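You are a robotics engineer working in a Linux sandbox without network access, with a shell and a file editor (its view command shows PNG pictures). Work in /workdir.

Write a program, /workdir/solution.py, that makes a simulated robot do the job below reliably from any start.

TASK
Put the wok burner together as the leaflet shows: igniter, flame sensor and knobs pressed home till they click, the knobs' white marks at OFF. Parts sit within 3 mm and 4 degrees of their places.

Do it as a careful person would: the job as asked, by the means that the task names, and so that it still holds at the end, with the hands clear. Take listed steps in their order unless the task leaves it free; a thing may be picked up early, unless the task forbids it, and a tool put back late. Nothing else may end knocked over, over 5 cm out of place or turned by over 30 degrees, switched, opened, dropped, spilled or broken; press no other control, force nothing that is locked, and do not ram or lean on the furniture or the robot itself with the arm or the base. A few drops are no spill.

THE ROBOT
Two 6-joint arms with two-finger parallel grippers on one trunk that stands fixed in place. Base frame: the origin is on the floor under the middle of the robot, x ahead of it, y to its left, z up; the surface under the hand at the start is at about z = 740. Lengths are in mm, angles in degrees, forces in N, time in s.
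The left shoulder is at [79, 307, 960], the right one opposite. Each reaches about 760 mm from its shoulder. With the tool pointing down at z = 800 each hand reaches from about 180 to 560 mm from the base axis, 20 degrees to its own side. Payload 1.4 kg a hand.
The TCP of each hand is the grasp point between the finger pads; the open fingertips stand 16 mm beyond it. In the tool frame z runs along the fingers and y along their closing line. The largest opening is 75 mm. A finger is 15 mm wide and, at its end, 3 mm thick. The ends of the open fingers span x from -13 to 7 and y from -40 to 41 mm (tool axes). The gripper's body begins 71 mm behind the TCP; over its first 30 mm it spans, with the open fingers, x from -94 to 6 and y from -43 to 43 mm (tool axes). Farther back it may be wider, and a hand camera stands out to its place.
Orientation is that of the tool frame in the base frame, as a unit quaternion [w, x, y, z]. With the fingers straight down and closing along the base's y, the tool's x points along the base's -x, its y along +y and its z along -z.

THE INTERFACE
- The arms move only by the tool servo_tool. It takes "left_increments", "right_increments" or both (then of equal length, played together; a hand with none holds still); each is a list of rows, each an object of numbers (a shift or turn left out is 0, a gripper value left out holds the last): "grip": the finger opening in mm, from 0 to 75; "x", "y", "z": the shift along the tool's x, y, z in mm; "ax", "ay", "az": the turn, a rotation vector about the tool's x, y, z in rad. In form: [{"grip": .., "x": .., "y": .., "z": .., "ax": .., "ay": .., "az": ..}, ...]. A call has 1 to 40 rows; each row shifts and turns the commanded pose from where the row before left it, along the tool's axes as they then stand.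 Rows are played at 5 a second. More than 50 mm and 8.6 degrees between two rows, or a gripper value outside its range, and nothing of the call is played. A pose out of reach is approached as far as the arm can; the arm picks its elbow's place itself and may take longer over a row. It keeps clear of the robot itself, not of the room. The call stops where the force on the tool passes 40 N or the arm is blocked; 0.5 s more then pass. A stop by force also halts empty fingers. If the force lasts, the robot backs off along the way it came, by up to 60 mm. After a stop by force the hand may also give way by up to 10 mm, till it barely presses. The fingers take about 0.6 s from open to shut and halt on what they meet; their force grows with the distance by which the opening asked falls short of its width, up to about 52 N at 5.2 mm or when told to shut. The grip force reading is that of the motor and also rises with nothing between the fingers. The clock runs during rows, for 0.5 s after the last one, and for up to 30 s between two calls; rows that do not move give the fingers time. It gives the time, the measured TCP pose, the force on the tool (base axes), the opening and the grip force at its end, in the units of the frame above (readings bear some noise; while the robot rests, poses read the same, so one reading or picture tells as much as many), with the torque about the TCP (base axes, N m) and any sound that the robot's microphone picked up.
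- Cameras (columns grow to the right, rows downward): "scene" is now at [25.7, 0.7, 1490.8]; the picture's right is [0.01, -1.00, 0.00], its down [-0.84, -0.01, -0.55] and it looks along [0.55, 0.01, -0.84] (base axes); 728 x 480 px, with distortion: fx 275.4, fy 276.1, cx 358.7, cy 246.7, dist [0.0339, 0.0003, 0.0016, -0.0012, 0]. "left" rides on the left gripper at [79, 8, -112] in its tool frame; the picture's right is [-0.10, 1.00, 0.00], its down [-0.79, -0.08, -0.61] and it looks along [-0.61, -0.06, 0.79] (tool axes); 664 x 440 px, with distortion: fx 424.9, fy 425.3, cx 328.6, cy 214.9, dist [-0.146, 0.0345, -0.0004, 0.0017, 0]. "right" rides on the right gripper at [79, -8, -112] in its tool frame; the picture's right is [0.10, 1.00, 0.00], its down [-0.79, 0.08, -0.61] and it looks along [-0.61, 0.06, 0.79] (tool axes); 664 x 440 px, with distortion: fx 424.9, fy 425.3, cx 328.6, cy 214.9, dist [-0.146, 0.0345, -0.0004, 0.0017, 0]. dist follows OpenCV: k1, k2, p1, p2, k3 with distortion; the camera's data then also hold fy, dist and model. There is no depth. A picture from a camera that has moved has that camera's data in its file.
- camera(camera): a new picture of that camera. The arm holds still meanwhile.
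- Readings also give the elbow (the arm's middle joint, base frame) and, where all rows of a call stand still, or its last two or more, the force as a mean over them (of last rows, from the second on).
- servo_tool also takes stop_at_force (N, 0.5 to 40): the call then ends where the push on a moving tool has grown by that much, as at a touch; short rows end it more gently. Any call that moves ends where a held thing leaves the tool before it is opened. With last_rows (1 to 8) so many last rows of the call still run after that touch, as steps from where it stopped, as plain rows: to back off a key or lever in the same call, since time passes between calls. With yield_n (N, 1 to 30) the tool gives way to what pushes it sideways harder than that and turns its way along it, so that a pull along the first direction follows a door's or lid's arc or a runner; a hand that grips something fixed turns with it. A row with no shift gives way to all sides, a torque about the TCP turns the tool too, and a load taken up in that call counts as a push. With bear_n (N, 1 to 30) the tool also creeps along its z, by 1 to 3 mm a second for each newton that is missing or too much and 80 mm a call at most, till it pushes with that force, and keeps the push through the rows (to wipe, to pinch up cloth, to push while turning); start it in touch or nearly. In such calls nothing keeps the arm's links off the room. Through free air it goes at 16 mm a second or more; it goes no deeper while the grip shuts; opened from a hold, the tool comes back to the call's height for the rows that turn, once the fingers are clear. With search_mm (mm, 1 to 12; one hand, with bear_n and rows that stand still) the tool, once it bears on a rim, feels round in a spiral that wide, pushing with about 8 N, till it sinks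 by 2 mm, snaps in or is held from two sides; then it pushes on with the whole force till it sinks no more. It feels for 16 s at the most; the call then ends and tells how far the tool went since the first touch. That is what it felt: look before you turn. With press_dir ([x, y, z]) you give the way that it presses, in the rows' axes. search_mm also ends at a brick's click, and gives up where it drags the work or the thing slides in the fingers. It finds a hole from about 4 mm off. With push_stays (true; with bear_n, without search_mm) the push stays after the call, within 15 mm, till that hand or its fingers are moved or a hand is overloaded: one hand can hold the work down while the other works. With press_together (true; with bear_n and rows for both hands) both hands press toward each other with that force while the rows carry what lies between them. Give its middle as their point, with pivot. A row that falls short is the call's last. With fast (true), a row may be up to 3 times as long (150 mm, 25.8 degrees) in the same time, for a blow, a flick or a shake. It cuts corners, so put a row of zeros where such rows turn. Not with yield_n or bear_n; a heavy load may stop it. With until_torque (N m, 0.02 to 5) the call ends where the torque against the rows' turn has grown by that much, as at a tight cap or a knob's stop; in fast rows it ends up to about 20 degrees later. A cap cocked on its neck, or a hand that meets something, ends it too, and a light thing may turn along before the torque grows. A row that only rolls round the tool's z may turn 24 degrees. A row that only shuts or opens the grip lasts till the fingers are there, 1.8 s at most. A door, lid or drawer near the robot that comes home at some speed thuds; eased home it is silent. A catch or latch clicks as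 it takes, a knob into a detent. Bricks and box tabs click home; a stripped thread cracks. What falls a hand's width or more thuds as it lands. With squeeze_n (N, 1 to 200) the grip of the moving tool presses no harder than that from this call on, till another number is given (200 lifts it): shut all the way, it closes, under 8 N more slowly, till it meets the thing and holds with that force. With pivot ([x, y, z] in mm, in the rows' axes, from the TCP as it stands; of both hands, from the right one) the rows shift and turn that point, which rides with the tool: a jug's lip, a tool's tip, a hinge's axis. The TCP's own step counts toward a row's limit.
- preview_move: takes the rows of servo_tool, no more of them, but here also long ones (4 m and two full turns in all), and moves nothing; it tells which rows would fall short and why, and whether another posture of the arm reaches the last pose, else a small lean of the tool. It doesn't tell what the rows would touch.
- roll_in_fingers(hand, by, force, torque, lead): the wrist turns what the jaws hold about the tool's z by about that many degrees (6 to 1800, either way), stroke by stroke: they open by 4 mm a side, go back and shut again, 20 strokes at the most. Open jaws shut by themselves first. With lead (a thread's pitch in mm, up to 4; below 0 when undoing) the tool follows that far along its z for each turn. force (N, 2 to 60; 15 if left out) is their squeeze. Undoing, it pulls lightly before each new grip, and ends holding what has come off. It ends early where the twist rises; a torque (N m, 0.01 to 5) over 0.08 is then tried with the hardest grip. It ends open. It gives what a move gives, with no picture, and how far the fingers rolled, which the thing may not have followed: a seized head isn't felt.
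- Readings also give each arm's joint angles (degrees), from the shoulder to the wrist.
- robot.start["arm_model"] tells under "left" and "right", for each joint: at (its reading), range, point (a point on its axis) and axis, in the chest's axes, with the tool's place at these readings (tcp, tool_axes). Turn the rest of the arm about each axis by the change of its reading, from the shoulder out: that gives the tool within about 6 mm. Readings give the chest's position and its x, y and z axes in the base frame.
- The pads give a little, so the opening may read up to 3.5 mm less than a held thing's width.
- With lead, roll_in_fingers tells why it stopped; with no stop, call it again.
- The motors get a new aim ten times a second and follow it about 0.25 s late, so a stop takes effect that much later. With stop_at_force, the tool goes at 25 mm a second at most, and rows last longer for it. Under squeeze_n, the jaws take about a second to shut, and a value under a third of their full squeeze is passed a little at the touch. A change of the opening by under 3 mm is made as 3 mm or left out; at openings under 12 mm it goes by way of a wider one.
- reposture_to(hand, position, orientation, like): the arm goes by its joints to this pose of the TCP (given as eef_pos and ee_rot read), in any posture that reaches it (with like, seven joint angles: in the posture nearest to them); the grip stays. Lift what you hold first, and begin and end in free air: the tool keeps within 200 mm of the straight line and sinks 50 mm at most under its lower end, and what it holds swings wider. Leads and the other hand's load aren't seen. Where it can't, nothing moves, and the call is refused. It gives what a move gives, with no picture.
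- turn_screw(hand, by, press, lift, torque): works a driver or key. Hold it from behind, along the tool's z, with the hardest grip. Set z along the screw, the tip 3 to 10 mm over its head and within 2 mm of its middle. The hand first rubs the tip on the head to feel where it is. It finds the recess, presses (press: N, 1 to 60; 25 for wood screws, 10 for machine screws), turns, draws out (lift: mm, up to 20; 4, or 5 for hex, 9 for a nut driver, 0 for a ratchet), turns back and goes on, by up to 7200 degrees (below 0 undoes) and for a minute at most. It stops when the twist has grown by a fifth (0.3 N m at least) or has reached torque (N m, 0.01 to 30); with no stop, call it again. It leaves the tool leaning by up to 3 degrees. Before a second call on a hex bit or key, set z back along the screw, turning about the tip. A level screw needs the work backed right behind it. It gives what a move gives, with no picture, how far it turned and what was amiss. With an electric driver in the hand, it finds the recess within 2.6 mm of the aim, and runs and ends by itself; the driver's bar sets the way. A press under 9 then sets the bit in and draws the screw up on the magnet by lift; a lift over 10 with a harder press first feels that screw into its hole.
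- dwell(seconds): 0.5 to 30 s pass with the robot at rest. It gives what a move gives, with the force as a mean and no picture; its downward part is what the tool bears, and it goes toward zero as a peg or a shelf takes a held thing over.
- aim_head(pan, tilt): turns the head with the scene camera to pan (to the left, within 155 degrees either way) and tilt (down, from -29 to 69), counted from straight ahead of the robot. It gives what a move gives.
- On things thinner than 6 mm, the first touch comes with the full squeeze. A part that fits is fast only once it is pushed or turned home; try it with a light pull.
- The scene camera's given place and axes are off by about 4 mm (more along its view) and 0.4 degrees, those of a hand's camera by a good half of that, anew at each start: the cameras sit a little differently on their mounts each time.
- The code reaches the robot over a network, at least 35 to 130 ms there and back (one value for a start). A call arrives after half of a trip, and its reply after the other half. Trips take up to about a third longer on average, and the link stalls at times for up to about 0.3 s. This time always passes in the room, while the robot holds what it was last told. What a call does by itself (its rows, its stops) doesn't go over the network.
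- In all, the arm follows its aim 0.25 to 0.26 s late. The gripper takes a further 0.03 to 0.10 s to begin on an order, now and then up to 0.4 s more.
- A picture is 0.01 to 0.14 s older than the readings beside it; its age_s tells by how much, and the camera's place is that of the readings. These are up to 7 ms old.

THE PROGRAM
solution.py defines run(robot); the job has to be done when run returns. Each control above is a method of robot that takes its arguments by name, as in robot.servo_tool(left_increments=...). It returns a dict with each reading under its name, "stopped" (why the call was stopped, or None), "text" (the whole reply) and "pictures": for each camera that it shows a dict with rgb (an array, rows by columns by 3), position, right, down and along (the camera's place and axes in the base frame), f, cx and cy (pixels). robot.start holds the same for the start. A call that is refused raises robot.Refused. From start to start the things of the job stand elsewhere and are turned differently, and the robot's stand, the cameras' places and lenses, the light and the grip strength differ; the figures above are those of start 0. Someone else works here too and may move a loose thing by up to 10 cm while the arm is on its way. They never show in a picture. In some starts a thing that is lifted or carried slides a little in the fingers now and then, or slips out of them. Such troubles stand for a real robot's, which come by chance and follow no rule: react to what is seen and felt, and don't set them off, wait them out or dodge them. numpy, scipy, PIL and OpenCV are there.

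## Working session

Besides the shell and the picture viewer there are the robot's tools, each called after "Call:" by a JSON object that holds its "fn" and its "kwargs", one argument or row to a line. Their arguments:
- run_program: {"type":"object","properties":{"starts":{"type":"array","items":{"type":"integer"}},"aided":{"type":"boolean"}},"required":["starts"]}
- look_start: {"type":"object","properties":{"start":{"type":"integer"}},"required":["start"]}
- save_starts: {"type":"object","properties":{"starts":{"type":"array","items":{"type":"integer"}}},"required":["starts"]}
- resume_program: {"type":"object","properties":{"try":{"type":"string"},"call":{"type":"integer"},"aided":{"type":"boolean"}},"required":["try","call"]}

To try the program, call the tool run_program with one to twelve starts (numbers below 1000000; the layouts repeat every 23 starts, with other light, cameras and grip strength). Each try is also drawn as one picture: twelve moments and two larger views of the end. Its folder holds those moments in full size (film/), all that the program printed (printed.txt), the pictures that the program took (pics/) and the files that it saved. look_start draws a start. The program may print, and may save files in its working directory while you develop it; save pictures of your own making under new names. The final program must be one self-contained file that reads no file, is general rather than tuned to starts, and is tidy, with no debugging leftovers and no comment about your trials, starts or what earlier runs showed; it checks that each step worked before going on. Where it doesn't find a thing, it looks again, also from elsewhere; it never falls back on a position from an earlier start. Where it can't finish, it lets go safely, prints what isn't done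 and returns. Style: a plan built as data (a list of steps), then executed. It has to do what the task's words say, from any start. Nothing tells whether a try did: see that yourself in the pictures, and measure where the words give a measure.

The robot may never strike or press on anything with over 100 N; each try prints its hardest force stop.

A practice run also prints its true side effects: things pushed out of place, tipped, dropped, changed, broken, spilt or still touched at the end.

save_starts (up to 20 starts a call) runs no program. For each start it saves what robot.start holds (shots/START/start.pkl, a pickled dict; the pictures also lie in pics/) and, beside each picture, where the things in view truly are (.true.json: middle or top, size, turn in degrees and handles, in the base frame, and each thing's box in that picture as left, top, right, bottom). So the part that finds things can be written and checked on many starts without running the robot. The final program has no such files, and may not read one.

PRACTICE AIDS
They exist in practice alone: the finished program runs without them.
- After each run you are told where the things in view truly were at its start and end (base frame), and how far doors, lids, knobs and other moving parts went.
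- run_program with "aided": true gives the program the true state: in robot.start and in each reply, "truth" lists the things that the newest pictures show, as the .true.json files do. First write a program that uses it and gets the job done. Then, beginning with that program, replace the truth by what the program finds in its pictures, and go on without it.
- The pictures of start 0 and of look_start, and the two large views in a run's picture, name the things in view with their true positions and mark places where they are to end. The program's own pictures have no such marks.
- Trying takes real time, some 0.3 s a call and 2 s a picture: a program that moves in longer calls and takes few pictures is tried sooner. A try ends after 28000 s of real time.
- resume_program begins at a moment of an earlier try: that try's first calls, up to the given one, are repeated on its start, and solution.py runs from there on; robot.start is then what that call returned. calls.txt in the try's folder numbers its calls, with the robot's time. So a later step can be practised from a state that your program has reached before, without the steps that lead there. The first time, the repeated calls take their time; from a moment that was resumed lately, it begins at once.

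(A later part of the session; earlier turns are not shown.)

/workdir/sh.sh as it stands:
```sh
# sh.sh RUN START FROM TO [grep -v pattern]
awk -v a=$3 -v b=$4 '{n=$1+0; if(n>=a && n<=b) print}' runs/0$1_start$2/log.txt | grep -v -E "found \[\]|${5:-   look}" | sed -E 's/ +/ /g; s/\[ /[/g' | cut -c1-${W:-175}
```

Call:
{"fn": "run_program", "kwargs": {
  "starts": [117,118,119,120,121,122,123,124,125,126],
  "aided": true
}}

```text
start 117: the program ran to its end; ended at 2486 s after 737 calls; force stops 0; side effects: none; picture: runs/035_start117/film.png
truly, at the start (base frame, mm): wok burner base middle [612.0, -5.0, 783.0], turned -97.0 degrees; burner body middle [579.0, 262.0, 762.0], turned -89.0 degrees; outer crown middle [419.0, 261.0, 752.0], turned -89.0 degrees; outer cap ring middle [498.0, 385.0, 750.0], turned -89.0 degrees; inner crown middle [608.0, 398.0, 758.0], turned -89.0 degrees; inner cap middle [383.0, 396.0, 751.0], turned -89.0 degrees; pan support middle [460.0, -248.0, 777.0], turned -90.0 degrees; pan support middle [460.0, -368.0, 777.0], turned -90.0 degrees; pan support middle [535.0, -248.0, 777.0], turned -90.0 degrees; pan support middle [535.0, -368.0, 777.0], turned -90.0 degrees; igniter pin middle [390.0, -245.0, 765.0], turned -90.0 degrees; flame sensor middle [390.0, -345.0, 765.0], turned -90.0 degrees; gas knob middle [693.0, -283.0, 755.0], turned -151.0 degrees; gas knob middle [630.0, -385.0, 759.0], turned -167.0 degrees; burner parts tray middle [494.0, 317.0, 745.0], turned -89.0 degrees; burner parts tray middle [495.0, -305.0, 750.0], turned -90.0 degrees
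truly, at the end (base frame, mm): wok burner base middle [609.0, -4.0, 783.0], turned -98.0 degrees; burner body middle [638.0, -7.0, 828.0], turned -159.0 degrees; outer crown middle [637.0, -7.0, 834.0], turned -126.0 degrees; outer cap ring middle [637.0, -7.0, 842.0], turned 156.0 degrees; inner crown middle [638.0, -7.0, 840.0], turned -157.0 degrees; inner cap middle [637.0, -8.0, 854.0], turned -140.0 degrees; pan support middle [668.0, 1.0, 873.0], turned 140.0 degrees; pan support middle [689.0, -74.0, 843.0], turned -51.0 degrees; pan support middle [535.0, -248.0, 777.0], turned -90.0 degrees; pan support middle [704.0, 41.0, 842.0], turned 37.0 degrees; igniter pin middle [649.0, 64.0, 831.0], turned -83.0 degrees; flame sensor middle [630.0, -79.0, 831.0], turned -69.0 degrees; gas knob middle [693.0, -283.0, 755.0], turned -151.0 degrees; gas knob middle [630.0, -385.0, 759.0], turned -167.0 degrees; burner parts tray middle [495.0, -305.0, 750.0], turned -90.0 degrees; burner parts tray middle [494.0, 317.0, 745.0], turned -89.0 degrees
163 Trying to fit the burner body: a move was stopped in row 7 (left hand): the held thing left the tool; the comm
415 Trying to fit the pan support: a move was stopped in row 13 (left hand): the held thing left the tool; the com
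661 Trying to fit the pan support: it does not seem to be where it was.
668 Trying to fit the pan support: no hand can take it.
675 Trying to fit the pan support: no hand can take it.
682 Trying to fit the pan support: no hand can take it.
689 Trying to fit the pan support: no hand can take it.
736 Not done: fit the pan support, fit the pan support, fit the knob, fit the knob

start 118: the program ran to its end; ended at 1120 s after 632 calls; force stops 0; side effects: none; picture: runs/035_start118/film.png
truly, at the start (base frame, mm): wok burner base middle [631.0, 16.0, 783.0], turned -87.0 degrees; burner body middle [587.0, 258.0, 762.0], turned -93.0 degrees; outer crown middle [427.0, 267.0, 752.0], turned -93.0 degrees; outer cap ring middle [514.0, 385.0, 750.0], turned -93.0 degrees; inner crown middle [624.0, 391.0, 758.0], turned -93.0 degrees; inner cap middle [399.0, 403.0, 751.0], turned -93.0 degrees; pan support middle [457.0, -247.0, 777.0], turned -91.0 degrees; pan support middle [455.0, -367.0, 777.0], turned -91.0 degrees; pan support middle [532.0, -249.0, 777.0], turned -91.0 degrees; pan support middle [530.0, -369.0, 777.0], turned -91.0 degrees; igniter pin middle [387.0, -244.0, 765.0], turned -91.0 degrees; flame sensor middle [385.0, -344.0, 765.0], turned -91.0 degrees; gas knob middle [700.0, -230.0, 755.0], turned -134.0 degrees; gas knob middle [619.0, -356.0, 759.0], turned 60.0 degrees; burner parts tray middle [505.0, 317.0, 745.0], turned -93.0 degrees; burner parts tray middle [491.0, -305.0, 750.0], turned -91.0 degrees
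truly, at the end (base frame, mm): wok burner base middle [628.0, 18.0, 783.0], turned -87.0 degrees; burner body middle [657.0, 20.0, 828.0], turned -121.0 degrees; outer crown middle [656.0, 20.0, 834.0], turned -118.0 degrees; outer cap ring middle [656.0, 21.0, 842.0], turned -103.0 degrees; inner crown middle [656.0, 21.0, 840.0], turned -165.0 degrees; inner cap middle [656.0, 21.0, 854.0], turned -135.0 degrees; pan support middle [596.0, 75.0, 843.0], turned 138.0 degrees; pan support middle [712.0, 82.0, 843.0], turned 47.0 degrees; pan support middle [602.0, -42.0, 843.0], turned -132.0 degrees; pan support middle [719.0, -35.0, 843.0], turned -42.0 degrees; igniter pin middle [654.0, 92.0, 831.0], turned -71.0 degrees; flame sensor middle [662.0, -52.0, 831.0], turned -59.0 degrees; gas knob middle [521.0, -43.0, 829.0], turned -87.0 degrees; gas knob middle [515.0, 67.0, 829.0], turned -87.0 degrees; burner parts tray middle [491.0, -305.0, 750.0], turned -91.0 degrees; burner parts tray middle [505.0, 317.0, 745.0], turned -93.0 degrees
631 The burner is put together.

start 119: the program ran to its end; ended at 1111 s after 600 calls; force stops 0; side effects: none; picture: runs/035_start119/film.png
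truly, at the start (base frame, mm): wok burner base middle [625.0, 51.0, 783.0], turned 177.0 degrees; burner body middle [580.0, 300.0, 762.0], turned -90.0 degrees; outer crown middle [420.0, 300.0, 752.0], turned -90.0 degrees; outer cap ring middle [500.0, 423.0, 750.0], turned -90.0 degrees; inner crown middle [610.0, 435.0, 758.0], turned -90.0 degrees; inner cap middle [385.0, 435.0, 751.0], turned -90.0 degrees; pan support middle [460.0, -198.0, 777.0], turned -90.0 degrees; pan support middle [460.0, -318.0, 777.0], turned -90.0 degrees; pan support middle [535.0, -198.0, 777.0], turned -90.0 degrees; pan support middle [535.0, -318.0, 777.0], turned -90.0 degrees; igniter pin middle [390.0, -195.0, 765.0], turned -90.0 degrees; flame sensor middle [390.0, -295.0, 765.0], turned -90.0 degrees; gas knob middle [622.0, -210.0, 759.0], turned 42.0 degrees; gas knob middle [731.0, -224.0, 755.0], turned 60.0 degrees; burner parts tray middle [495.0, 355.0, 745.0], turned -90.0 degrees; burner parts tray middle [495.0, -255.0, 750.0], turned -90.0 degrees
truly, at the end (base frame, mm): wok burner base middle [623.0, 53.0, 783.0], turned 178.0 degrees; burner body middle [622.0, 23.0, 828.0], turned -123.0 degrees; outer crown middle [621.0, 24.0, 834.0], turned -136.0 degrees; outer cap ring middle [621.0, 24.0, 842.0], turned -134.0 degrees; inner crown middle [621.0, 23.0, 840.0], turned -152.0 degrees; inner cap middle [620.0, 22.0, 854.0], turned -152.0 degrees; pan support middle [679.0, -37.0, 843.0], turned -46.0 degrees; pan support middle [682.0, 80.0, 843.0], turned 43.0 degrees; pan support middle [565.0, 84.0, 843.0], turned 133.0 degrees; pan support middle [562.0, -33.0, 843.0], turned -137.0 degrees; igniter pin middle [694.0, 21.0, 831.0], turned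 -79.0 degrees; flame sensor middle [550.0, 26.0, 831.0], turned -62.0 degrees; gas knob middle [682.0, 162.0, 829.0], turned 179.0 degrees; gas knob middle [572.0, 165.0, 829.0], turned 178.0 degrees; burner parts tray middle [495.0, -255.0, 750.0], turned -90.0 degrees; burner parts tray middle [495.0, 355.0, 745.0], turned -90.0 degrees
599 The burner is put together.

start 120: the program ran to its end; ended at 1192 s after 666 calls; force stops 0; side effects: none; picture: runs/035_start120/film.png
truly, at the start (base frame, mm): wok burner base middle [642.0, 55.0, 783.0], turned -92.0 degrees; burner body middle [583.0, 303.0, 762.0], turned -92.0 degrees; outer crown middle [423.0, 310.0, 752.0], turned -92.0 degrees; outer cap ring middle [508.0, 430.0, 750.0], turned -92.0 degrees; inner crown middle [618.0, 437.0, 758.0], turned -92.0 degrees; inner cap middle [394.0, 446.0, 751.0], turned -92.0 degrees; pan support middle [448.0, -193.0, 777.0], turned -88.0 degrees; pan support middle [453.0, -313.0, 777.0], turned -88.0 degrees; pan support middle [523.0, -190.0, 777.0], turned -88.0 degrees; pan support middle [528.0, -310.0, 777.0], turned -88.0 degrees; igniter pin middle [378.0, -193.0, 765.0], turned -88.0 degrees; flame sensor middle [382.0, -293.0, 765.0], turned -88.0 degrees; gas knob middle [693.0, -185.0, 755.0], turned 18.0 degrees; gas knob middle [622.0, -312.0, 759.0], turned 88.0 degrees; burner parts tray middle [500.0, 362.0, 745.0], turned -92.0 degrees; burner parts tray middle [486.0, -249.0, 750.0], turned -88.0 degrees
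truly, at the end (base frame, mm): wok burner base middle [638.0, 54.0, 783.0], turned -93.0 degrees; burner body middle [667.0, 52.0, 828.0], turned -124.0 degrees; outer crown middle [666.0, 53.0, 834.0], turned -136.0 degrees; outer cap ring middle [666.0, 53.0, 842.0], turned -155.0 degrees; inner crown middle [666.0, 53.0, 840.0], turned -153.0 degrees; inner cap middle [666.0, 53.0, 854.0], turned -168.0 degrees; pan support middle [612.0, 114.0, 843.0], turned 132.0 degrees; pan support middle [723.0, -9.0, 843.0], turned -46.0 degrees; pan support middle [607.0, -3.0, 843.0], turned -137.0 degrees; pan support middle [728.0, 108.0, 843.0], turned 42.0 degrees; igniter pin middle [671.0, 124.0, 831.0], turned -58.0 degrees; flame sensor middle [665.0, -19.0, 831.0], turned -57.0 degrees; gas knob middle [526.0, 4.0, 829.0], turned -93.0 degrees; gas knob middle [530.0, 114.0, 829.0], turned -93.0 degrees; burner parts tray middle [500.0, 362.0, 745.0], turned -92.0 degrees; burner parts tray middle [485.0, -249.0, 750.0], turned -88.0 degrees
665 The burner is put together.

start 121: the program ran to its end; ended at 1194 s after 661 calls; force stops 0; side effects: none; picture: runs/035_start121/film.png
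truly, at the start (base frame, mm): wok burner base middle [616.0, 109.0, 783.0], turned -91.0 degrees; burner body middle [573.0, 358.0, 762.0], turned -90.0 degrees; outer crown middle [413.0, 359.0, 752.0], turned -90.0 degrees; outer cap ring middle [494.0, 482.0, 750.0], turned -90.0 degrees; inner crown middle [604.0, 493.0, 758.0], turned -90.0 degrees; inner cap middle [379.0, 494.0, 751.0], turned -90.0 degrees; pan support middle [447.0, -143.0, 777.0], turned -89.0 degrees; pan support middle [449.0, -263.0, 777.0], turned -89.0 degrees; pan support middle [522.0, -143.0, 777.0], turned -89.0 degrees; pan support middle [524.0, -263.0, 777.0], turned -89.0 degrees; igniter pin middle [377.0, -141.0, 765.0], turned -89.0 degrees; flame sensor middle [378.0, -241.0, 765.0], turned -89.0 degrees; gas knob middle [708.0, -119.0, 755.0], turned 165.0 degrees; gas knob middle [604.0, -262.0, 759.0], turned 141.0 degrees; burner parts tray middle [488.0, 414.0, 745.0], turned -90.0 degrees; burner parts tray middle [483.0, -201.0, 750.0], turned -89.0 degrees
truly, at the end (base frame, mm): wok burner base middle [614.0, 109.0, 783.0], turned -92.0 degrees; burner body middle [643.0, 107.0, 828.0], turned -136.0 degrees; outer crown middle [643.0, 108.0, 834.0], turned -119.0 degrees; outer cap ring middle [643.0, 107.0, 842.0], turned -115.0 degrees; inner crown middle [643.0, 107.0, 840.0], turned -106.0 degrees; inner cap middle [642.0, 108.0, 854.0], turned -151.0 degrees; pan support middle [703.0, 165.0, 843.0], turned 43.0 degrees; pan support middle [586.0, 168.0, 843.0], turned 133.0 degrees; pan support middle [700.0, 48.0, 843.0], turned -46.0 degrees; pan support middle [583.0, 51.0, 843.0], turned -137.0 degrees; igniter pin middle [645.0, 180.0, 831.0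], turned -75.0 degrees; flame sensor middle [642.0, 36.0, 831.0], turned -61.0 degrees; gas knob middle [502.0, 56.0, 829.0], turned -91.0 degrees; gas knob middle [505.0, 166.0, 829.0], turned -91.0 degrees; burner parts tray middle [482.0, -200.0, 750.0], turned -90.0 degrees; burner parts tray middle [488.0, 414.0, 745.0], turned -90.0 degrees
660 The burner is put together.

start 122: the program ran to its end; ended at 1340 s after 737 calls; force stops 0; side effects: none; picture: runs/035_start122/film.png
truly, at the start (base frame, mm): wok burner base middle [630.0, 51.0, 783.0], turned -92.0 degrees; burner body middle [576.0, 302.0, 762.0], turned -87.0 degrees; outer crown middle [416.0, 293.0, 752.0], turned -87.0 degrees; outer cap ring middle [489.0, 420.0, 750.0], turned -87.0 degrees; inner crown middle [598.0, 439.0, 758.0], turned -87.0 degrees; inner cap middle [373.0, 426.0, 751.0], turned -87.0 degrees; pan support middle [460.0, -198.0, 777.0], turned -90.0 degrees; pan support middle [460.0, -318.0, 777.0], turned -90.0 degrees; pan support middle [535.0, -198.0, 777.0], turned -90.0 degrees; pan support middle [535.0, -318.0, 777.0], turned -90.0 degrees; igniter pin middle [390.0, -195.0, 765.0], turned -90.0 degrees; flame sensor middle [390.0, -295.0, 765.0], turned -90.0 degrees; gas knob middle [689.0, -182.0, 755.0], turned 38.0 degrees; gas knob middle [630.0, -319.0, 759.0], turned 140.0 degrees; burner parts tray middle [487.0, 352.0, 745.0], turned -87.0 degrees; burner parts tray middle [495.0, -255.0, 750.0], turned -90.0 degrees
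truly, at the end (base frame, mm): wok burner base middle [624.0, 54.0, 783.0], turned -93.0 degrees; burner body middle [654.0, 52.0, 828.0], turned -119.0 degrees; outer crown middle [653.0, 52.0, 834.0], turned -133.0 degrees; outer cap ring middle [653.0, 51.0, 842.0], turned -151.0 degrees; inner crown middle [653.0, 51.0, 840.0], turned -164.0 degrees; inner cap middle [652.0, 52.0, 854.0], turned -104.0 degrees; pan support middle [598.0, 114.0, 843.0], turned 132.0 degrees; pan support middle [709.0, -8.0, 843.0], turned -46.0 degrees; pan support middle [592.0, -3.0, 843.0], turned -137.0 degrees; pan support middle [714.0, 108.0, 843.0], turned 42.0 degrees; igniter pin middle [657.0, 125.0, 831.0], turned -63.0 degrees; gas knob middle [511.0, 4.0, 829.0], turned -93.0 degrees; gas knob middle [517.0, 114.0, 829.0], turned -92.0 degrees; burner parts tray middle [488.0, 352.0, 745.0], turned -87.0 degrees; burner parts tray middle [495.0, -255.0, 750.0], turned -90.0 degrees
261 Trying to fit the inner cap: it does not seem to be where it was.
376 Trying to fit the pan support: a move was stopped in row 6 (left hand): the held thing left the tool; the comm
736 The burner is put together.

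start 123: the program ran to its end; ended at 1084 s after 601 calls; force stops 0; side effects: none; picture: runs/035_start123/film.png
truly, at the start (base frame, mm): wok burner base middle [603.0, 110.0, 783.0], turned -93.0 degrees; burner body middle [531.0, 350.0, 762.0], turned -95.0 degrees; outer crown middle [372.0, 364.0, 752.0], turned -95.0 degrees; outer cap ring middle [462.0, 480.0, 750.0], turned -95.0 degrees; inner crown middle [573.0, 482.0, 758.0], turned -95.0 degrees; inner cap middle [349.0, 502.0, 751.0], turned -95.0 degrees; pan support middle [410.0, -147.0, 777.0], turned -90.0 degrees; pan support middle [410.0, -267.0, 777.0], turned -90.0 degrees; pan support middle [485.0, -147.0, 777.0], turned -90.0 degrees; pan support middle [485.0, -267.0, 777.0], turned -90.0 degrees; igniter pin middle [340.0, -145.0, 765.0], turned -90.0 degrees; flame sensor middle [340.0, -245.0, 765.0], turned -90.0 degrees; gas knob middle [628.0, -178.0, 755.0], turned 103.0 degrees; gas knob middle [567.0, -294.0, 759.0], turned -142.0 degrees; burner parts tray middle [451.0, 412.0, 745.0], turned -95.0 degrees; burner parts tray middle [445.0, -205.0, 750.0], turned -90.0 degrees
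truly, at the end (base frame, mm): wok burner base middle [603.0, 108.0, 783.0], turned -93.0 degrees; burner body middle [632.0, 107.0, 828.0], turned -129.0 degrees; outer crown middle [632.0, 107.0, 834.0], turned -157.0 degrees; outer cap ring middle [631.0, 108.0, 842.0], turned -125.0 degrees; inner crown middle [632.0, 106.0, 840.0], turned -159.0 degrees; inner cap middle [631.0, 106.0, 854.0], turned -159.0 degrees; pan support middle [694.0, 162.0, 843.0], turned 42.0 degrees; pan support middle [577.0, 168.0, 843.0], turned 132.0 degrees; pan support middle [688.0, 45.0, 843.0], turned -46.0 degrees; pan support middle [571.0, 51.0, 843.0], turned -138.0 degrees; igniter pin middle [637.0, 179.0, 831.0], turned -79.0 degrees; flame sensor middle [629.0, 35.0, 831.0], turned -50.0 degrees; gas knob middle [490.0, 59.0, 829.0], turned -92.0 degrees; gas knob middle [496.0, 169.0, 829.0], turned -93.0 degrees; burner parts tray middle [444.0, -205.0, 750.0], turned -90.0 degrees; burner parts tray middle [451.0, 412.0, 745.0], turned -95.0 degrees
600 The burner is put together.

start 124: the program ran to its end; ended at 1282 s after 683 calls; force stops 0; side effects: none; picture: runs/035_start124/film.png
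truly, at the start (base frame, mm): wok burner base middle [626.0, 46.0, 783.0], turned -87.0 degrees; burner body middle [592.0, 315.0, 762.0], turned -83.0 degrees; outer crown middle [434.0, 295.0, 752.0], turned -83.0 degrees; outer cap ring middle [498.0, 427.0, 750.0], turned -83.0 degrees; inner crown middle [605.0, 452.0, 758.0], turned -83.0 degrees; inner cap middle [382.0, 424.0, 751.0], turned -83.0 degrees; pan support middle [460.0, -198.0, 777.0], turned -90.0 degrees; pan support middle [460.0, -318.0, 777.0], turned -90.0 degrees; pan support middle [535.0, -198.0, 777.0], turned -90.0 degrees; pan support middle [535.0, -318.0, 777.0], turned -90.0 degrees; igniter pin middle [390.0, -195.0, 765.0], turned -90.0 degrees; flame sensor middle [390.0, -295.0, 765.0], turned -90.0 degrees; gas knob middle [621.0, -160.0, 759.0], turned -42.0 degrees; gas knob middle [701.0, -264.0, 755.0], turned 93.0 degrees; burner parts tray middle [501.0, 359.0, 745.0], turned -83.0 degrees; burner parts tray middle [495.0, -255.0, 750.0], turned -90.0 degrees
truly, at the end (base frame, mm): wok burner base middle [620.0, 42.0, 783.0], turned -88.0 degrees; burner body middle [649.0, 42.0, 828.0], turned -108.0 degrees; outer crown middle [648.0, 42.0, 834.0], turned -120.0 degrees; outer cap ring middle [647.0, 43.0, 842.0], turned -141.0 degrees; inner crown middle [648.0, 43.0, 840.0], turned -153.0 degrees; inner cap middle [648.0, 43.0, 854.0], turned -153.0 degrees; pan support middle [710.0, -13.0, 843.0], turned -43.0 degrees; pan support middle [706.0, 104.0, 843.0], turned 47.0 degrees; pan support middle [589.0, 99.0, 843.0], turned 137.0 degrees; pan support middle [593.0, -17.0, 843.0], turned -133.0 degrees; igniter pin middle [647.0, 115.0, 831.0],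 turned -56.0 degrees; flame sensor middle [653.0, -29.0, 831.0], turned -54.0 degrees; gas knob middle [508.0, 93.0, 829.0], turned -88.0 degrees; gas knob middle [512.0, -17.0, 829.0], turned -89.0 degrees; burner parts tray middle [501.0, 359.0, 745.0], turned -83.0 degrees; burner parts tray middle [495.0, -255.0, 750.0], turned -90.0 degrees
340 Trying to fit the pan support: a move was stopped in row 4 (right hand): the held thing left the tool; the com
528 Trying to fit the knob: it does not seem to be where it was.
682 The burner is put together.

start 125: the program ran to its end; ended at 1185 s after 656 calls; force stops 0; side effects: none; picture: runs/035_start125/film.png
truly, at the start (base frame, mm): wok burner base middle [637.0, 48.0, 783.0], turned -95.0 degrees; burner body middle [592.0, 311.0, 762.0], turned -88.0 degrees; outer crown middle [433.0, 291.0, 752.0], turned 107.0 degrees; outer cap ring middle [508.0, 432.0, 750.0], turned -88.0 degrees; inner crown middle [618.0, 447.0, 758.0], turned -88.0 degrees; inner cap middle [393.0, 440.0, 751.0], turned -88.0 degrees; pan support middle [460.0, -198.0, 777.0], turned -90.0 degrees; pan support middle [460.0, -318.0, 777.0], turned -90.0 degrees; pan support middle [535.0, -198.0, 777.0], turned -90.0 degrees; pan support middle [535.0, -318.0, 777.0], turned -90.0 degrees; igniter pin middle [390.0, -195.0, 765.0], turned -90.0 degrees; flame sensor middle [390.0, -295.0, 765.0], turned -90.0 degrees; gas knob middle [610.0, -237.0, 759.0], turned 89.0 degrees; gas knob middle [599.0, -344.0, 759.0], turned 71.0 degrees; burner parts tray middle [505.0, 363.0, 745.0], turned -88.0 degrees; burner parts tray middle [495.0, -255.0, 750.0], turned -90.0 degrees
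truly, at the end (base frame, mm): wok burner base middle [635.0, 52.0, 783.0], turned -95.0 degrees; burner body middle [664.0, 49.0, 828.0], turned -126.0 degrees; outer crown middle [663.0, 50.0, 834.0], turned 70.0 degrees; outer cap ring middle [662.0, 50.0, 842.0], turned -122.0 degrees; inner crown middle [663.0, 50.0, 840.0], turned 176.0 degrees; inner cap middle [663.0, 50.0, 854.0], turned -139.0 degrees; pan support middle [611.0, 112.0, 843.0], turned 130.0 degrees; pan support middle [718.0, -14.0, 843.0], turned -48.0 degrees; pan support middle [602.0, -4.0, 843.0], turned -139.0 degrees; pan support middle [727.0, 103.0, 843.0], turned 40.0 degrees; igniter pin middle [671.0, 121.0, 831.0], turned -65.0 degrees; flame sensor middle [659.0, -23.0, 831.0], turned -51.0 degrees; gas knob middle [530.0, 115.0, 829.0], turned -95.0 degrees; gas knob middle [521.0, 6.0, 829.0], turned -95.0 degrees; burner parts tray middle [495.0, -255.0, 750.0], turned -90.0 degrees; burner parts tray middle [505.0, 363.0, 745.0], turned -88.0 degrees
441 Trying to fit the pan support: a move was cut short.
655 The burner is put together.

start 126: the program ran to its end; ended at 1180 s after 661 calls; force stops 0; side effects: none; picture: runs/035_start126/film.png
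truly, at the start (base frame, mm): wok burner base middle [600.0, 102.0, 783.0], turned -93.0 degrees; burner body middle [544.0, 368.0, 762.0], turned -85.0 degrees; outer crown middle [384.0, 354.0, 752.0], turned -85.0 degrees; outer cap ring middle [453.0, 483.0, 750.0], turned -85.0 degrees; inner crown middle [562.0, 505.0, 758.0], turned -85.0 degrees; inner cap middle [338.0, 485.0, 751.0], turned -85.0 degrees; pan support middle [400.0, -151.0, 777.0], turned -87.0 degrees; pan support middle [406.0, -271.0, 777.0], turned -87.0 degrees; pan support middle [475.0, -147.0, 777.0], turned -87.0 degrees; pan support middle [481.0, -267.0, 777.0], turned -87.0 degrees; igniter pin middle [330.0, -152.0, 765.0], turned -87.0 degrees; flame sensor middle [335.0, -252.0, 765.0], turned -87.0 degrees; gas knob middle [571.0, -163.0, 759.0], turned -92.0 degrees; gas knob middle [642.0, -216.0, 755.0], turned 50.0 degrees; burner parts tray middle [454.0, 415.0, 745.0], turned -85.0 degrees; burner parts tray middle [438.0, -207.0, 750.0], turned -87.0 degrees
truly, at the end (base frame, mm): wok burner base middle [597.0, 106.0, 783.0], turned -93.0 degrees; burner body middle [627.0, 105.0, 828.0], turned -137.0 degrees; outer crown middle [626.0, 106.0, 834.0], turned -136.0 degrees; outer cap ring middle [626.0, 105.0, 842.0], turned 176.0 degrees; inner crown middle [626.0, 106.0, 840.0], turned -167.0 degrees; inner cap middle [627.0, 106.0, 854.0], turned -167.0 degrees; pan support middle [689.0, 159.0, 843.0], turned 41.0 degrees; pan support middle [572.0, 166.0, 843.0], turned 132.0 degrees; pan support middle [682.0, 42.0, 843.0], turned -47.0 degrees; pan support middle [565.0, 49.0, 843.0], turned -138.0 degrees; igniter pin middle [631.0, 176.0, 831.0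], turned -48.0 degrees; flame sensor middle [623.0, 32.0, 831.0], turned -64.0 degrees; gas knob middle [491.0, 167.0, 829.0], turned -93.0 degrees; gas knob middle [484.0, 57.0, 829.0], turned -92.0 degrees; burner parts tray middle [438.0, -207.0, 750.0], turned -87.0 degrees; burner parts tray middle [454.0, 415.0, 745.0], turned -85.0 degrees
660 The burner is put together.
```

```bash
cd /workdir; cp -r src src_035; python ev.py 35 117 | cut -c1-330; W=190 bash sh.sh 35 117 395 700 "look\|steer err" | head -60
```

```text
035_start117 737
   162 stopped in row 7 (left hand): the held thing left the tool; th from [569 261 781] to [566 262 929] burner body [571.0, 262.0, 764.0] ->[([567.0, 264.0, 762.0], -90.0, 0), ([568.0, 263.0, 762.0], -90.0, 0), ([561.0, 264.0, 763.0], -90.0, 2)]
   414 stopped in row 13 (left hand): the held thing left the tool; t from [456 -96 884] to [406  41 969] pan support [470.0, -118.0, 859.0] ->[([492.0, 19.0, 873.0], 147.0, 101), ([522.0, -53.0, 843.0], -43.0, 0), ([520.0, 63.0, 842.0], 46.0, 3)]
396 752 look l f0.96 tray0.95 tray0.88 base0.90 outwn0.93 innap0.88 outng0.77 panrt0.66 igner0.83 panrt0.70 panrt0.80 knoob0.79 panrt0.90 burdy0.88
396 752 released [-0.1 0.7 0.5] tilt 1.5 yaw -1.3 TRUE [475 -122 843] y120 t0
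396 752 TAKE panrt [458. -106. 811.] left w 12 lean 30 last [-74. -44. 70.] cost 8
401 770 look l f0.86 tray0.95 base0.91 outng0.69 panrt0.84 flaor0.82 panrt0.93 knoob0.80 panrt0.94
402 773 steer err [0.6 -0.2 -1.8 0.2 0.1 0.1] lag [1.2 -1.5 -1.6]
403 773 look l f0.87 tray0.95 base0.92 outng0.82 panrt0.78 flaor0.79 panrt0.76 knoob0.77 panrt0.96
410 781 steer err [0.7 -0. 1.2 -0.2 0.2 0.2] lag [1.3 -0.9 3.6]
412 782 look l f0.87 tray0.96 base0.93 outng0.84 panrt0.64 flaor0.82 panrt0.96
412 782 held: opening 11.8 vs plan [-1. -0.2 0.3] tilt 0.7 yaw -0.1
415 789 released [-37.7 9. 104.9] tilt 5.8 yaw -3.2 TRUE [461 5 854] y-132 t0
415 789 !! Trying to fit the pan support: a move was stopped in row 13 (left hand): the held thing left the tool; the commanded pose is now the measured one.
418 801 look r f0.96 tray0.75 tray0.51 base0.78 outwn0.82 innap0.54 outng0.53 innwn0.68 igner0.86 flaor0.75 panrt0.97 panrt0.65 knoob0.72 panrt0.90 burdy0.88
420 805 look r f0.83 tray0.97 base0.73 outwn0.76 innap0.11 outng0.69 innwn0.29 igner0.87 flaor0.74 panrt0.76 panrt0.87 burdy0.91
422 809 look r f0.96 tray0.94 base0.88 outwn0.37 innap0.37 outng0.66 innwn0.75 igner0.70 panrt0.67 panrt0.88
422 809 MADE OUT pan support [429. 14. 870.] 0.48 [450.7 4.1 874.6] tilt 35.3 yaw 154.3 [([461.0, 6.0, 834.0], -118.0, 0), ([462.0, 6.0, 842.0], 164.0, 0), ([461.0, 6.0, 840.0], -149.0, 0), 
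425 849 look l f0.77 tray0.92 tray0.85 base0.75 igner0.83
427 859 look l f0.74 tray0.94 base0.80 outwn0.69 innap0.19 outng0.66 innwn0.26 igner0.90 flaor0.75 panrt0.82 burdy0.81
429 863 look l f0.75 tray0.93 tray0.91 base0.70 outwn0.81 innap0.67 outng0.69 innwn0.70 igner0.91 flaor0.72 panrt0.95 panrt0.63 knoob0.83 panrt0.78 burdy0.89
431 867 look l f0.96 tray0.86 tray0.28 base0.80 innap0.35 outng0.60 innwn0.59 igner0.83 flaor0.72 panrt0.64 panrt0.94
431 867 MADE OUT pan support [476. 99. 850.] 0.39 [450.5 109.4 856.9] tilt 54.2 yaw -0.1 [([462.0, 78.0, 831.0], -75.0, 0)]
433 897 look l f0.96 base0.80 outwn0.71 innap0.27 outng0.61 innwn0.51 igner0.90 flaor0.87 panrt0.85 panrt0.93 burdy0.87
435 901 look l f0.64 tray0.90 tray0.94 base0.85 outwn0.90 outng0.81 igner0.89 flaor0.83 panrt0.81 panrt0.64 knoob0.77 burdy0.91
437 905 look l f0.72 tray0.80 tray0.42 base0.91 outwn0.82 innap0.48 outng0.56 innwn0.75 flaor0.83 panrt0.96 panrt0.94 burdy0.86
437 905 MADE OUT pan support [357. 83. 841.] 0.31 [395.7 88. 837. ] tilt 59.4 yaw -102.0 []
440 939 look r f0.92 tray0.82 base0.87 outwn0.79 outng0.87 flaor0.78 burdy0.87
442 953 look r f0.73 tray0.65 tray0.81 base0.73 outwn0.78 innap0.43 outng0.70 innwn0.48 igner0.87 flaor0.80 panrt0.97 panrt0.77 knoob0.86 panrt0.82 burdy0.81
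444 957 look r f0.75 tray0.81 tray0.93 base0.81 outwn0.88 innap0.08 outng0.65 innwn0.64 igner0.55 flaor0.82 panrt0.97 panrt0.71 panrt0.71 burdy0.92
446 961 look r f0.11 tray0.90 base0.88 outwn0.80 innap0.03 outng0.77 flaor0.60 panrt0.95 burdy0.90
446 961 MADE OUT pan support [452. -87. 845.] 0.37 [488.9 -81.3 851. ] tilt 74.4 yaw 170.9 [([464.0, -66.0, 831.0], -61.0, 0)]
448 992 look r f0.80 tray0.89 base0.87 outwn0.89 innap0.00 outng0.63 innwn0.58 flaor0.82 panrt0.60 burdy0.93
450 997 look r f0.94 tray0.92 tray0.89 base0.83 outwn0.92 innap0.06 outng0.74 panrt0.76 knoob0.81 burdy0.86
452 1001 look r f0.61 tray0.94 base0.93 panrt0.94
452 1001 MADE OUT pan support [382. -166. 759.] 0.28 [427.6 -151.1 781.3] tilt 103.8 yaw -39.8 []
455 1036 look l f0.85 tray0.93 base0.46
457 1045 look l f0.73 tray0.89 base0.82 outwn0.68 innap0.29 outng0.68 innwn0.36 igner0.89 panrt0.85 burdy0.86
459 1050 look l f0.43 tray0.90 tray0.81 base0.69 outwn0.88 innap0.52 outng0.71 igner0.81 flaor0.82 panrt0.83 panrt0.35 knoob0.79 panrt0.69 burdy0.90
461 1054 look l f0.95 tray0.88 base0.91 innap0.30 outng0.60 innwn0.52 igner0.88 flaor0.78 panrt0.82 panrt0.93
461 1054 MADE OUT pan support [484. 117. 806.] 0.29 [459.2 88.6 858.1] tilt 112.4 yaw -43.7 []
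464 1088 look r f0.45 tray0.90 base0.90 flaor0.86 burdy0.76
466 1100 look r f0.85 tray0.58 tray0.71 base0.82 outwn0.84 innap0.40 outng0.71 innwn0.57 igner0.89 flaor0.63 panrt0.97 panrt0.76 knoob0.85 panrt0.78 burdy0.87
468 1104 look r f0.52 tray0.93 tray0.94 base0.84 outwn0.88 innap0.17 outng0.67 innwn0.68 igner0.50 flaor0.67 panrt0.97 panrt0.91 burdy0.92
470 1108 look r f0.37 tray0.76 base0.93 outwn0.79 innap0.27 outng0.57 innwn0.75 flaor0.64 panrt0.95 burdy0.88
470 1108 MADE OUT pan support [390. -96. 852.] 0.38 [361.7 -115.4 859.6] tilt 26.6 yaw 91.0 []
472 1135 look r f0.96 tray0.90 base0.85 outwn0.87 flaor0.81 burdy0.87
474 1148 look r f0.75 tray0.85 base0.91 outwn0.82 innap0.20 outng0.69 igner0.48 panrt0.88 burdy0.91
476 1152 look r f0.94 tray0.58 tray0.92 base0.79 outwn0.91 outng0.94 flaor0.90 panrt0.93 panrt0.93 burdy0.85
478 1156 look r f0.96 base0.87 outwn0.85 innap0.01 outng0.64 innwn0.54 flaor0.84 panrt0.68 burdy0.94
478 1156 MADE OUT pan support [295. -102. 821.] 0.36 [262.1 -158.2 806.7] tilt 150.2 yaw 96.3 []
481 1188 look l f0.72 tray0.91 base0.78 outwn0.74 innap0.36 outng0.64 innwn0.52 flaor0.83 burdy0.83
483 1199 look l f0.63 tray0.86 base0.81 outwn0.67 innap0.04 outng0.64 innwn0.08 igner0.87 panrt0.91 panrt0.72 burdy0.80
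485 1204 look l f0.69 tray0.92 tray0.94 base0.72 outwn0.81 innap0.69 outng0.73 innwn0.64 igner0.91 flaor0.84 panrt0.95 panrt0.86 knoob0.85 panrt0.90 burdy0.85
487 1208 look l f0.40 tray0.82 tray0.67 base0.86 outwn0.74 innap0.39 outng0.63 innwn0.43 igner0.90 flaor0.79 panrt0.89 panrt0.24 panrt0.96 burdy0.83
487 1208 MADE OUT pan support [433. 71. 842.] 0.33 [438. 87.1 866.3] tilt 98.9 yaw -82.8 [([462.0, 78.0, 831.0], -75.0, 0)]
489 1237 look l f0.92 tray0.93 base0.77 panrt0.89
491 1241 look l f0.96 tray0.94 tray0.90 base0.78 outwn0.95 innap0.33 outng0.67 igner0.77 panrt0.94 knoob0.83 panrt0.61 burdy0.92
493 1245 look l f0.69 tray0.81 base0.90 outwn0.76 innap0.41 outng0.67 innwn0.70 igner0.90 panrt0.61 panrt0.88 burdy0.80
493 1245 MADE OUT pan support [425. 137. 778.] 0.29 [383.2 136.8 812. ] tilt 42.9 yaw 163.1 []
495 1276 look l f0.94 tray0.78 base0.71
497 1286 look l f0.74 tray0.94 tray0.91 base0.77 outwn0.68 innap0.33 outng0.65 innwn0.50 igner0.90 burdy0.73
499 1298 look l f0.81 tray0.96 base0.68 outwn0.84 innap0.50 outng0.69 innwn0.68 igner0.91 flaor0.72 burdy0.87
```

```bash
cd /workdir; cat src/h_fallen.py
```

```text
# ---------------------------------------------------------------- making out a part that has fallen

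# A picture with the camera's pose, and the other shapes in the camera's frame.
View = namedtuple("View", "picture camera others")
# A pose with a rating from 0 to 1; of two that rate alike, the one that explains more edges has more merit.
Finding = namedtuple("Finding", "rating frame merit", defaults=(0.0, None, 0.0))


class Relief:
    """The heights of the table and the things on it, in cells of 2 mm: drawn a little narrow, and without overhangs."""

    def __init__(self, things):
        heights = np.full((1000, 600), TABLE, np.float32)
        solids = [apply(thing.frame(), solid.edges()[:, :3]) for thing in things for solid in thing.shape.solids
                  if solid is not SUPPORT_ARM]
        for points in sorted(solids, key=lambda points: points[:, 2].max()):
            cv2.fillConvexPoly(heights, cv2.convexHull(self.cells(points)), points[:, 2].max())
        self.heights = cv2.erode(heights, np.ones((5, 5), np.uint8))

    @staticmethod
    def cells(points):
        return ((points[..., :2] + (0, 1000)) / 2).clip(0, (599, 999)).astype(np.int32)

    def drop(self, points):
        """How far a set of points, or each of several sets, sinks till it rests."""
        column, line = np.moveaxis(self.cells(points), -1, 0)
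        return (points[..., 2] - self.heights[line, column]).min(-1)


def grid(centre, radius, step):
    return np.mgrid[-radius:radius:step, -radius:radius:step, 0:1].reshape(3, -1).T + (*centre[:2], 0)


def tiles(places, size):
    """The places, in groups that lie close together."""
    labels = (places[:, :2] - places[:, :2].min(0, initial=1e6)) // size @ [100, 1]
    return [places[labels == label] for label in np.unique(labels)]


def attitudes(kind, step):
    """The ways in which a part may lie, `step` degrees apart. A plain tube is the same either way up."""
    tilts = range(0, 91 if len(kind.shape.solids) == 1 else 181, step)
    angles = [(turn, tilt, spin) for tilt in tilts for turn in (ANY_TURN if tilt % 180 or not kind.is_round else [0])
              for spin in (range(0, 360, step) if tilt % 180 and not kind.is_round else [0])]
    return Rotation.from_euler("ZYZ", angles, degrees=True).as_matrix()


def best_nudge(views, shape, frame, twists, depth):
    """The nudge of the frame at which the shape suits the colours of all views best."""
    ratings = np.mean([picture.rate(shape, inv(camera) @ frame, twists @ turned(camera), depth)
                       for picture, camera, _ in views], axis=0)
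    return Finding(ratings.max(), nudged(frame, twists[ratings.argmax()]))


def resting_poses(views, kind, relief, centre, radius, turn_step):
    """For each attitude, the place around the centre at which the part would rest and suit the views best."""
    shape, step, rated = kind.shape, np.clip(kind.shape.reach / 8, 3, 6), []
    for spots, axes in itertools.product(tiles(grid(centre, radius, step), 120), attitudes(kind, turn_step)):
        places = spots - axes @ shape.middle
        places[:, 2] -= relief.drop(places[:, None] + shape.points[::2] @ axes.T)
        middle = places.mean(0)
        rated.append(best_nudge(views, shape, pose(middle, axes), np.c_[places - middle, 0 * places], 0.7 * step))
    return rated


def polished(views, shape, frame):
    """The best of ever smaller random nudges."""
    draws, best = np.random.default_rng(0).normal(size=(4, 400, 6)) * sigmas(4, 10), Finding(frame=frame)
    for scale, twists in zip((1, 0.7, 0.5, 0.3), draws):
        twists = carried(scale * twists.T, -best.frame[:3, :3] @ shape.middle).T
        best = best_nudge(views, shape, best.frame, np.vstack([np.zeros(6), twists]), 1 + 3 * scale)
    return best


def distinct(findings, shape, way, count, least=0.3):
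    """The poses of so many of the best findings, each at least that far from the better ones."""
    kept, marks = [], [shape.middle, (0, 0, 0), (0, 0, shape.top)]
    for rating, frame, _ in sorted(findings, key=lambda finding: -finding.rating):
        if rating > least and len(kept) < count and all(
                np.linalg.norm(apply(frame, marks) - apply(other, marks), axis=1).max() > way for other in kept):
            kept.append(frame)
    return kept


def settle(views, shape, relief, guess):
    """Fits the shape's edges to all views from a guess. It counts against a pose that it does not rest on anything."""
    belief = Belief()
    trial, eye, ratings, evidence = Thing(belief, shape), Thing(belief, None), [], 1.0
    for _ in range(2):
        trial.put(belief, guess, np.zeros(6))
        trial.loosen(sigmas(3, 8), shape.middle)
        for picture, camera, others in views:
            eye.put(belief, camera, sigmas(0.7, 0.1))
            trial.learn(eye, trial.fit(picture, eye, others))
        guess = trial.frame()
    for picture, camera, others in views:
        eye.put(belief, camera, sigmas(0.7, 0.1))
        fit = trial.fit(picture, eye, others)
        ratings += [fit.score, picture.rate(shape, fit.frame, np.zeros((1, 6)), 2, 0.25)[0]]
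        evidence += fit.evidence
    rating = np.mean(ratings) - 0.04 * np.clip(abs(relief.drop(apply(guess, shape.points))) - 1.5, 0, 5)
    return Finding(rating, guess, rating + 0.3 * math.log(evidence))


def tipped_poses(shape, frame, relief):
    """Where a part that was let go at this pose may have come to lean."""
    frames = [frame @ pose((way, 0, 0), rot([0, tilt, 0])) for tilt in (-0.4, -0.2, 0) for way in range(-40, 30, 8)]
    return [shifted(frame, -relief.drop(apply(frame, shape.points)) * UP) for frame in frames]


def make_out(views, kind, relief, spot, hints):
    """How the part lies near the spot."""
    shape = kind.shape
    guesses = distinct(resting_poses(views, kind, relief, spot, 0.75 * shape.reach + 8, 30), shape, 10, 60)
    guesses = distinct([polished(views, shape, guess) for guess in guesses], shape, 6, 10)
    if kind is KNOB:
        guesses += [guess @ pose(yaw=180) for guess in guesses[:3]]
    return max((settle(views, shape, relief, guess) for guess in guesses + hints), key=lambda found: found.merit,
               default=Finding())
```

```bash
cd /workdir && ls && wc -l src/*.py
```

```text
ba0.py
calls.py
dev.py
dev_survey.py
ds.py
e1.py
e2.py
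ed.py
ev.py
exp_sink.py
kin.py
kn.py
lib0.py
meas.py
meas2.py
mk.sh
mkres.py
off.py
ov.py
pics
pl.sh
rp.py
runs
sh.sh
shots
slides.py
solution.py
src
src_021
src_027
src_031
src_032
src_033
src_035
start0
states
t1.py
t10.py
t11.py
t12.py
t13.py
t14.py
t15.py
t16.py
t2.py
t20.py
t21.py
t22.py
t23.py
t24.py
t25.py
t26.py
t27.py
t3.py
t4.py
t5.py
t6.py
t7.py
t8.py
t9.py
tmp
tools.py
tr.py
x1.py
x_drop.py
x_knob.py
x_one.py
x_turn.py
xlib.py
    86 src/a_math.py
   179 src/b_solids.py
   134 src/c_models.py
   140 src/d_picture.py
   119 src/e_belief.py
   149 src/f_arm.py
   143 src/g_motion.py
   121 src/h_fallen.py
   281 src/h_scene.py
   175 src/i_planner.py
   295 src/j_hands.py
   118 src/k_job.py
    14 src/zz_rec.py
  1954 total
```

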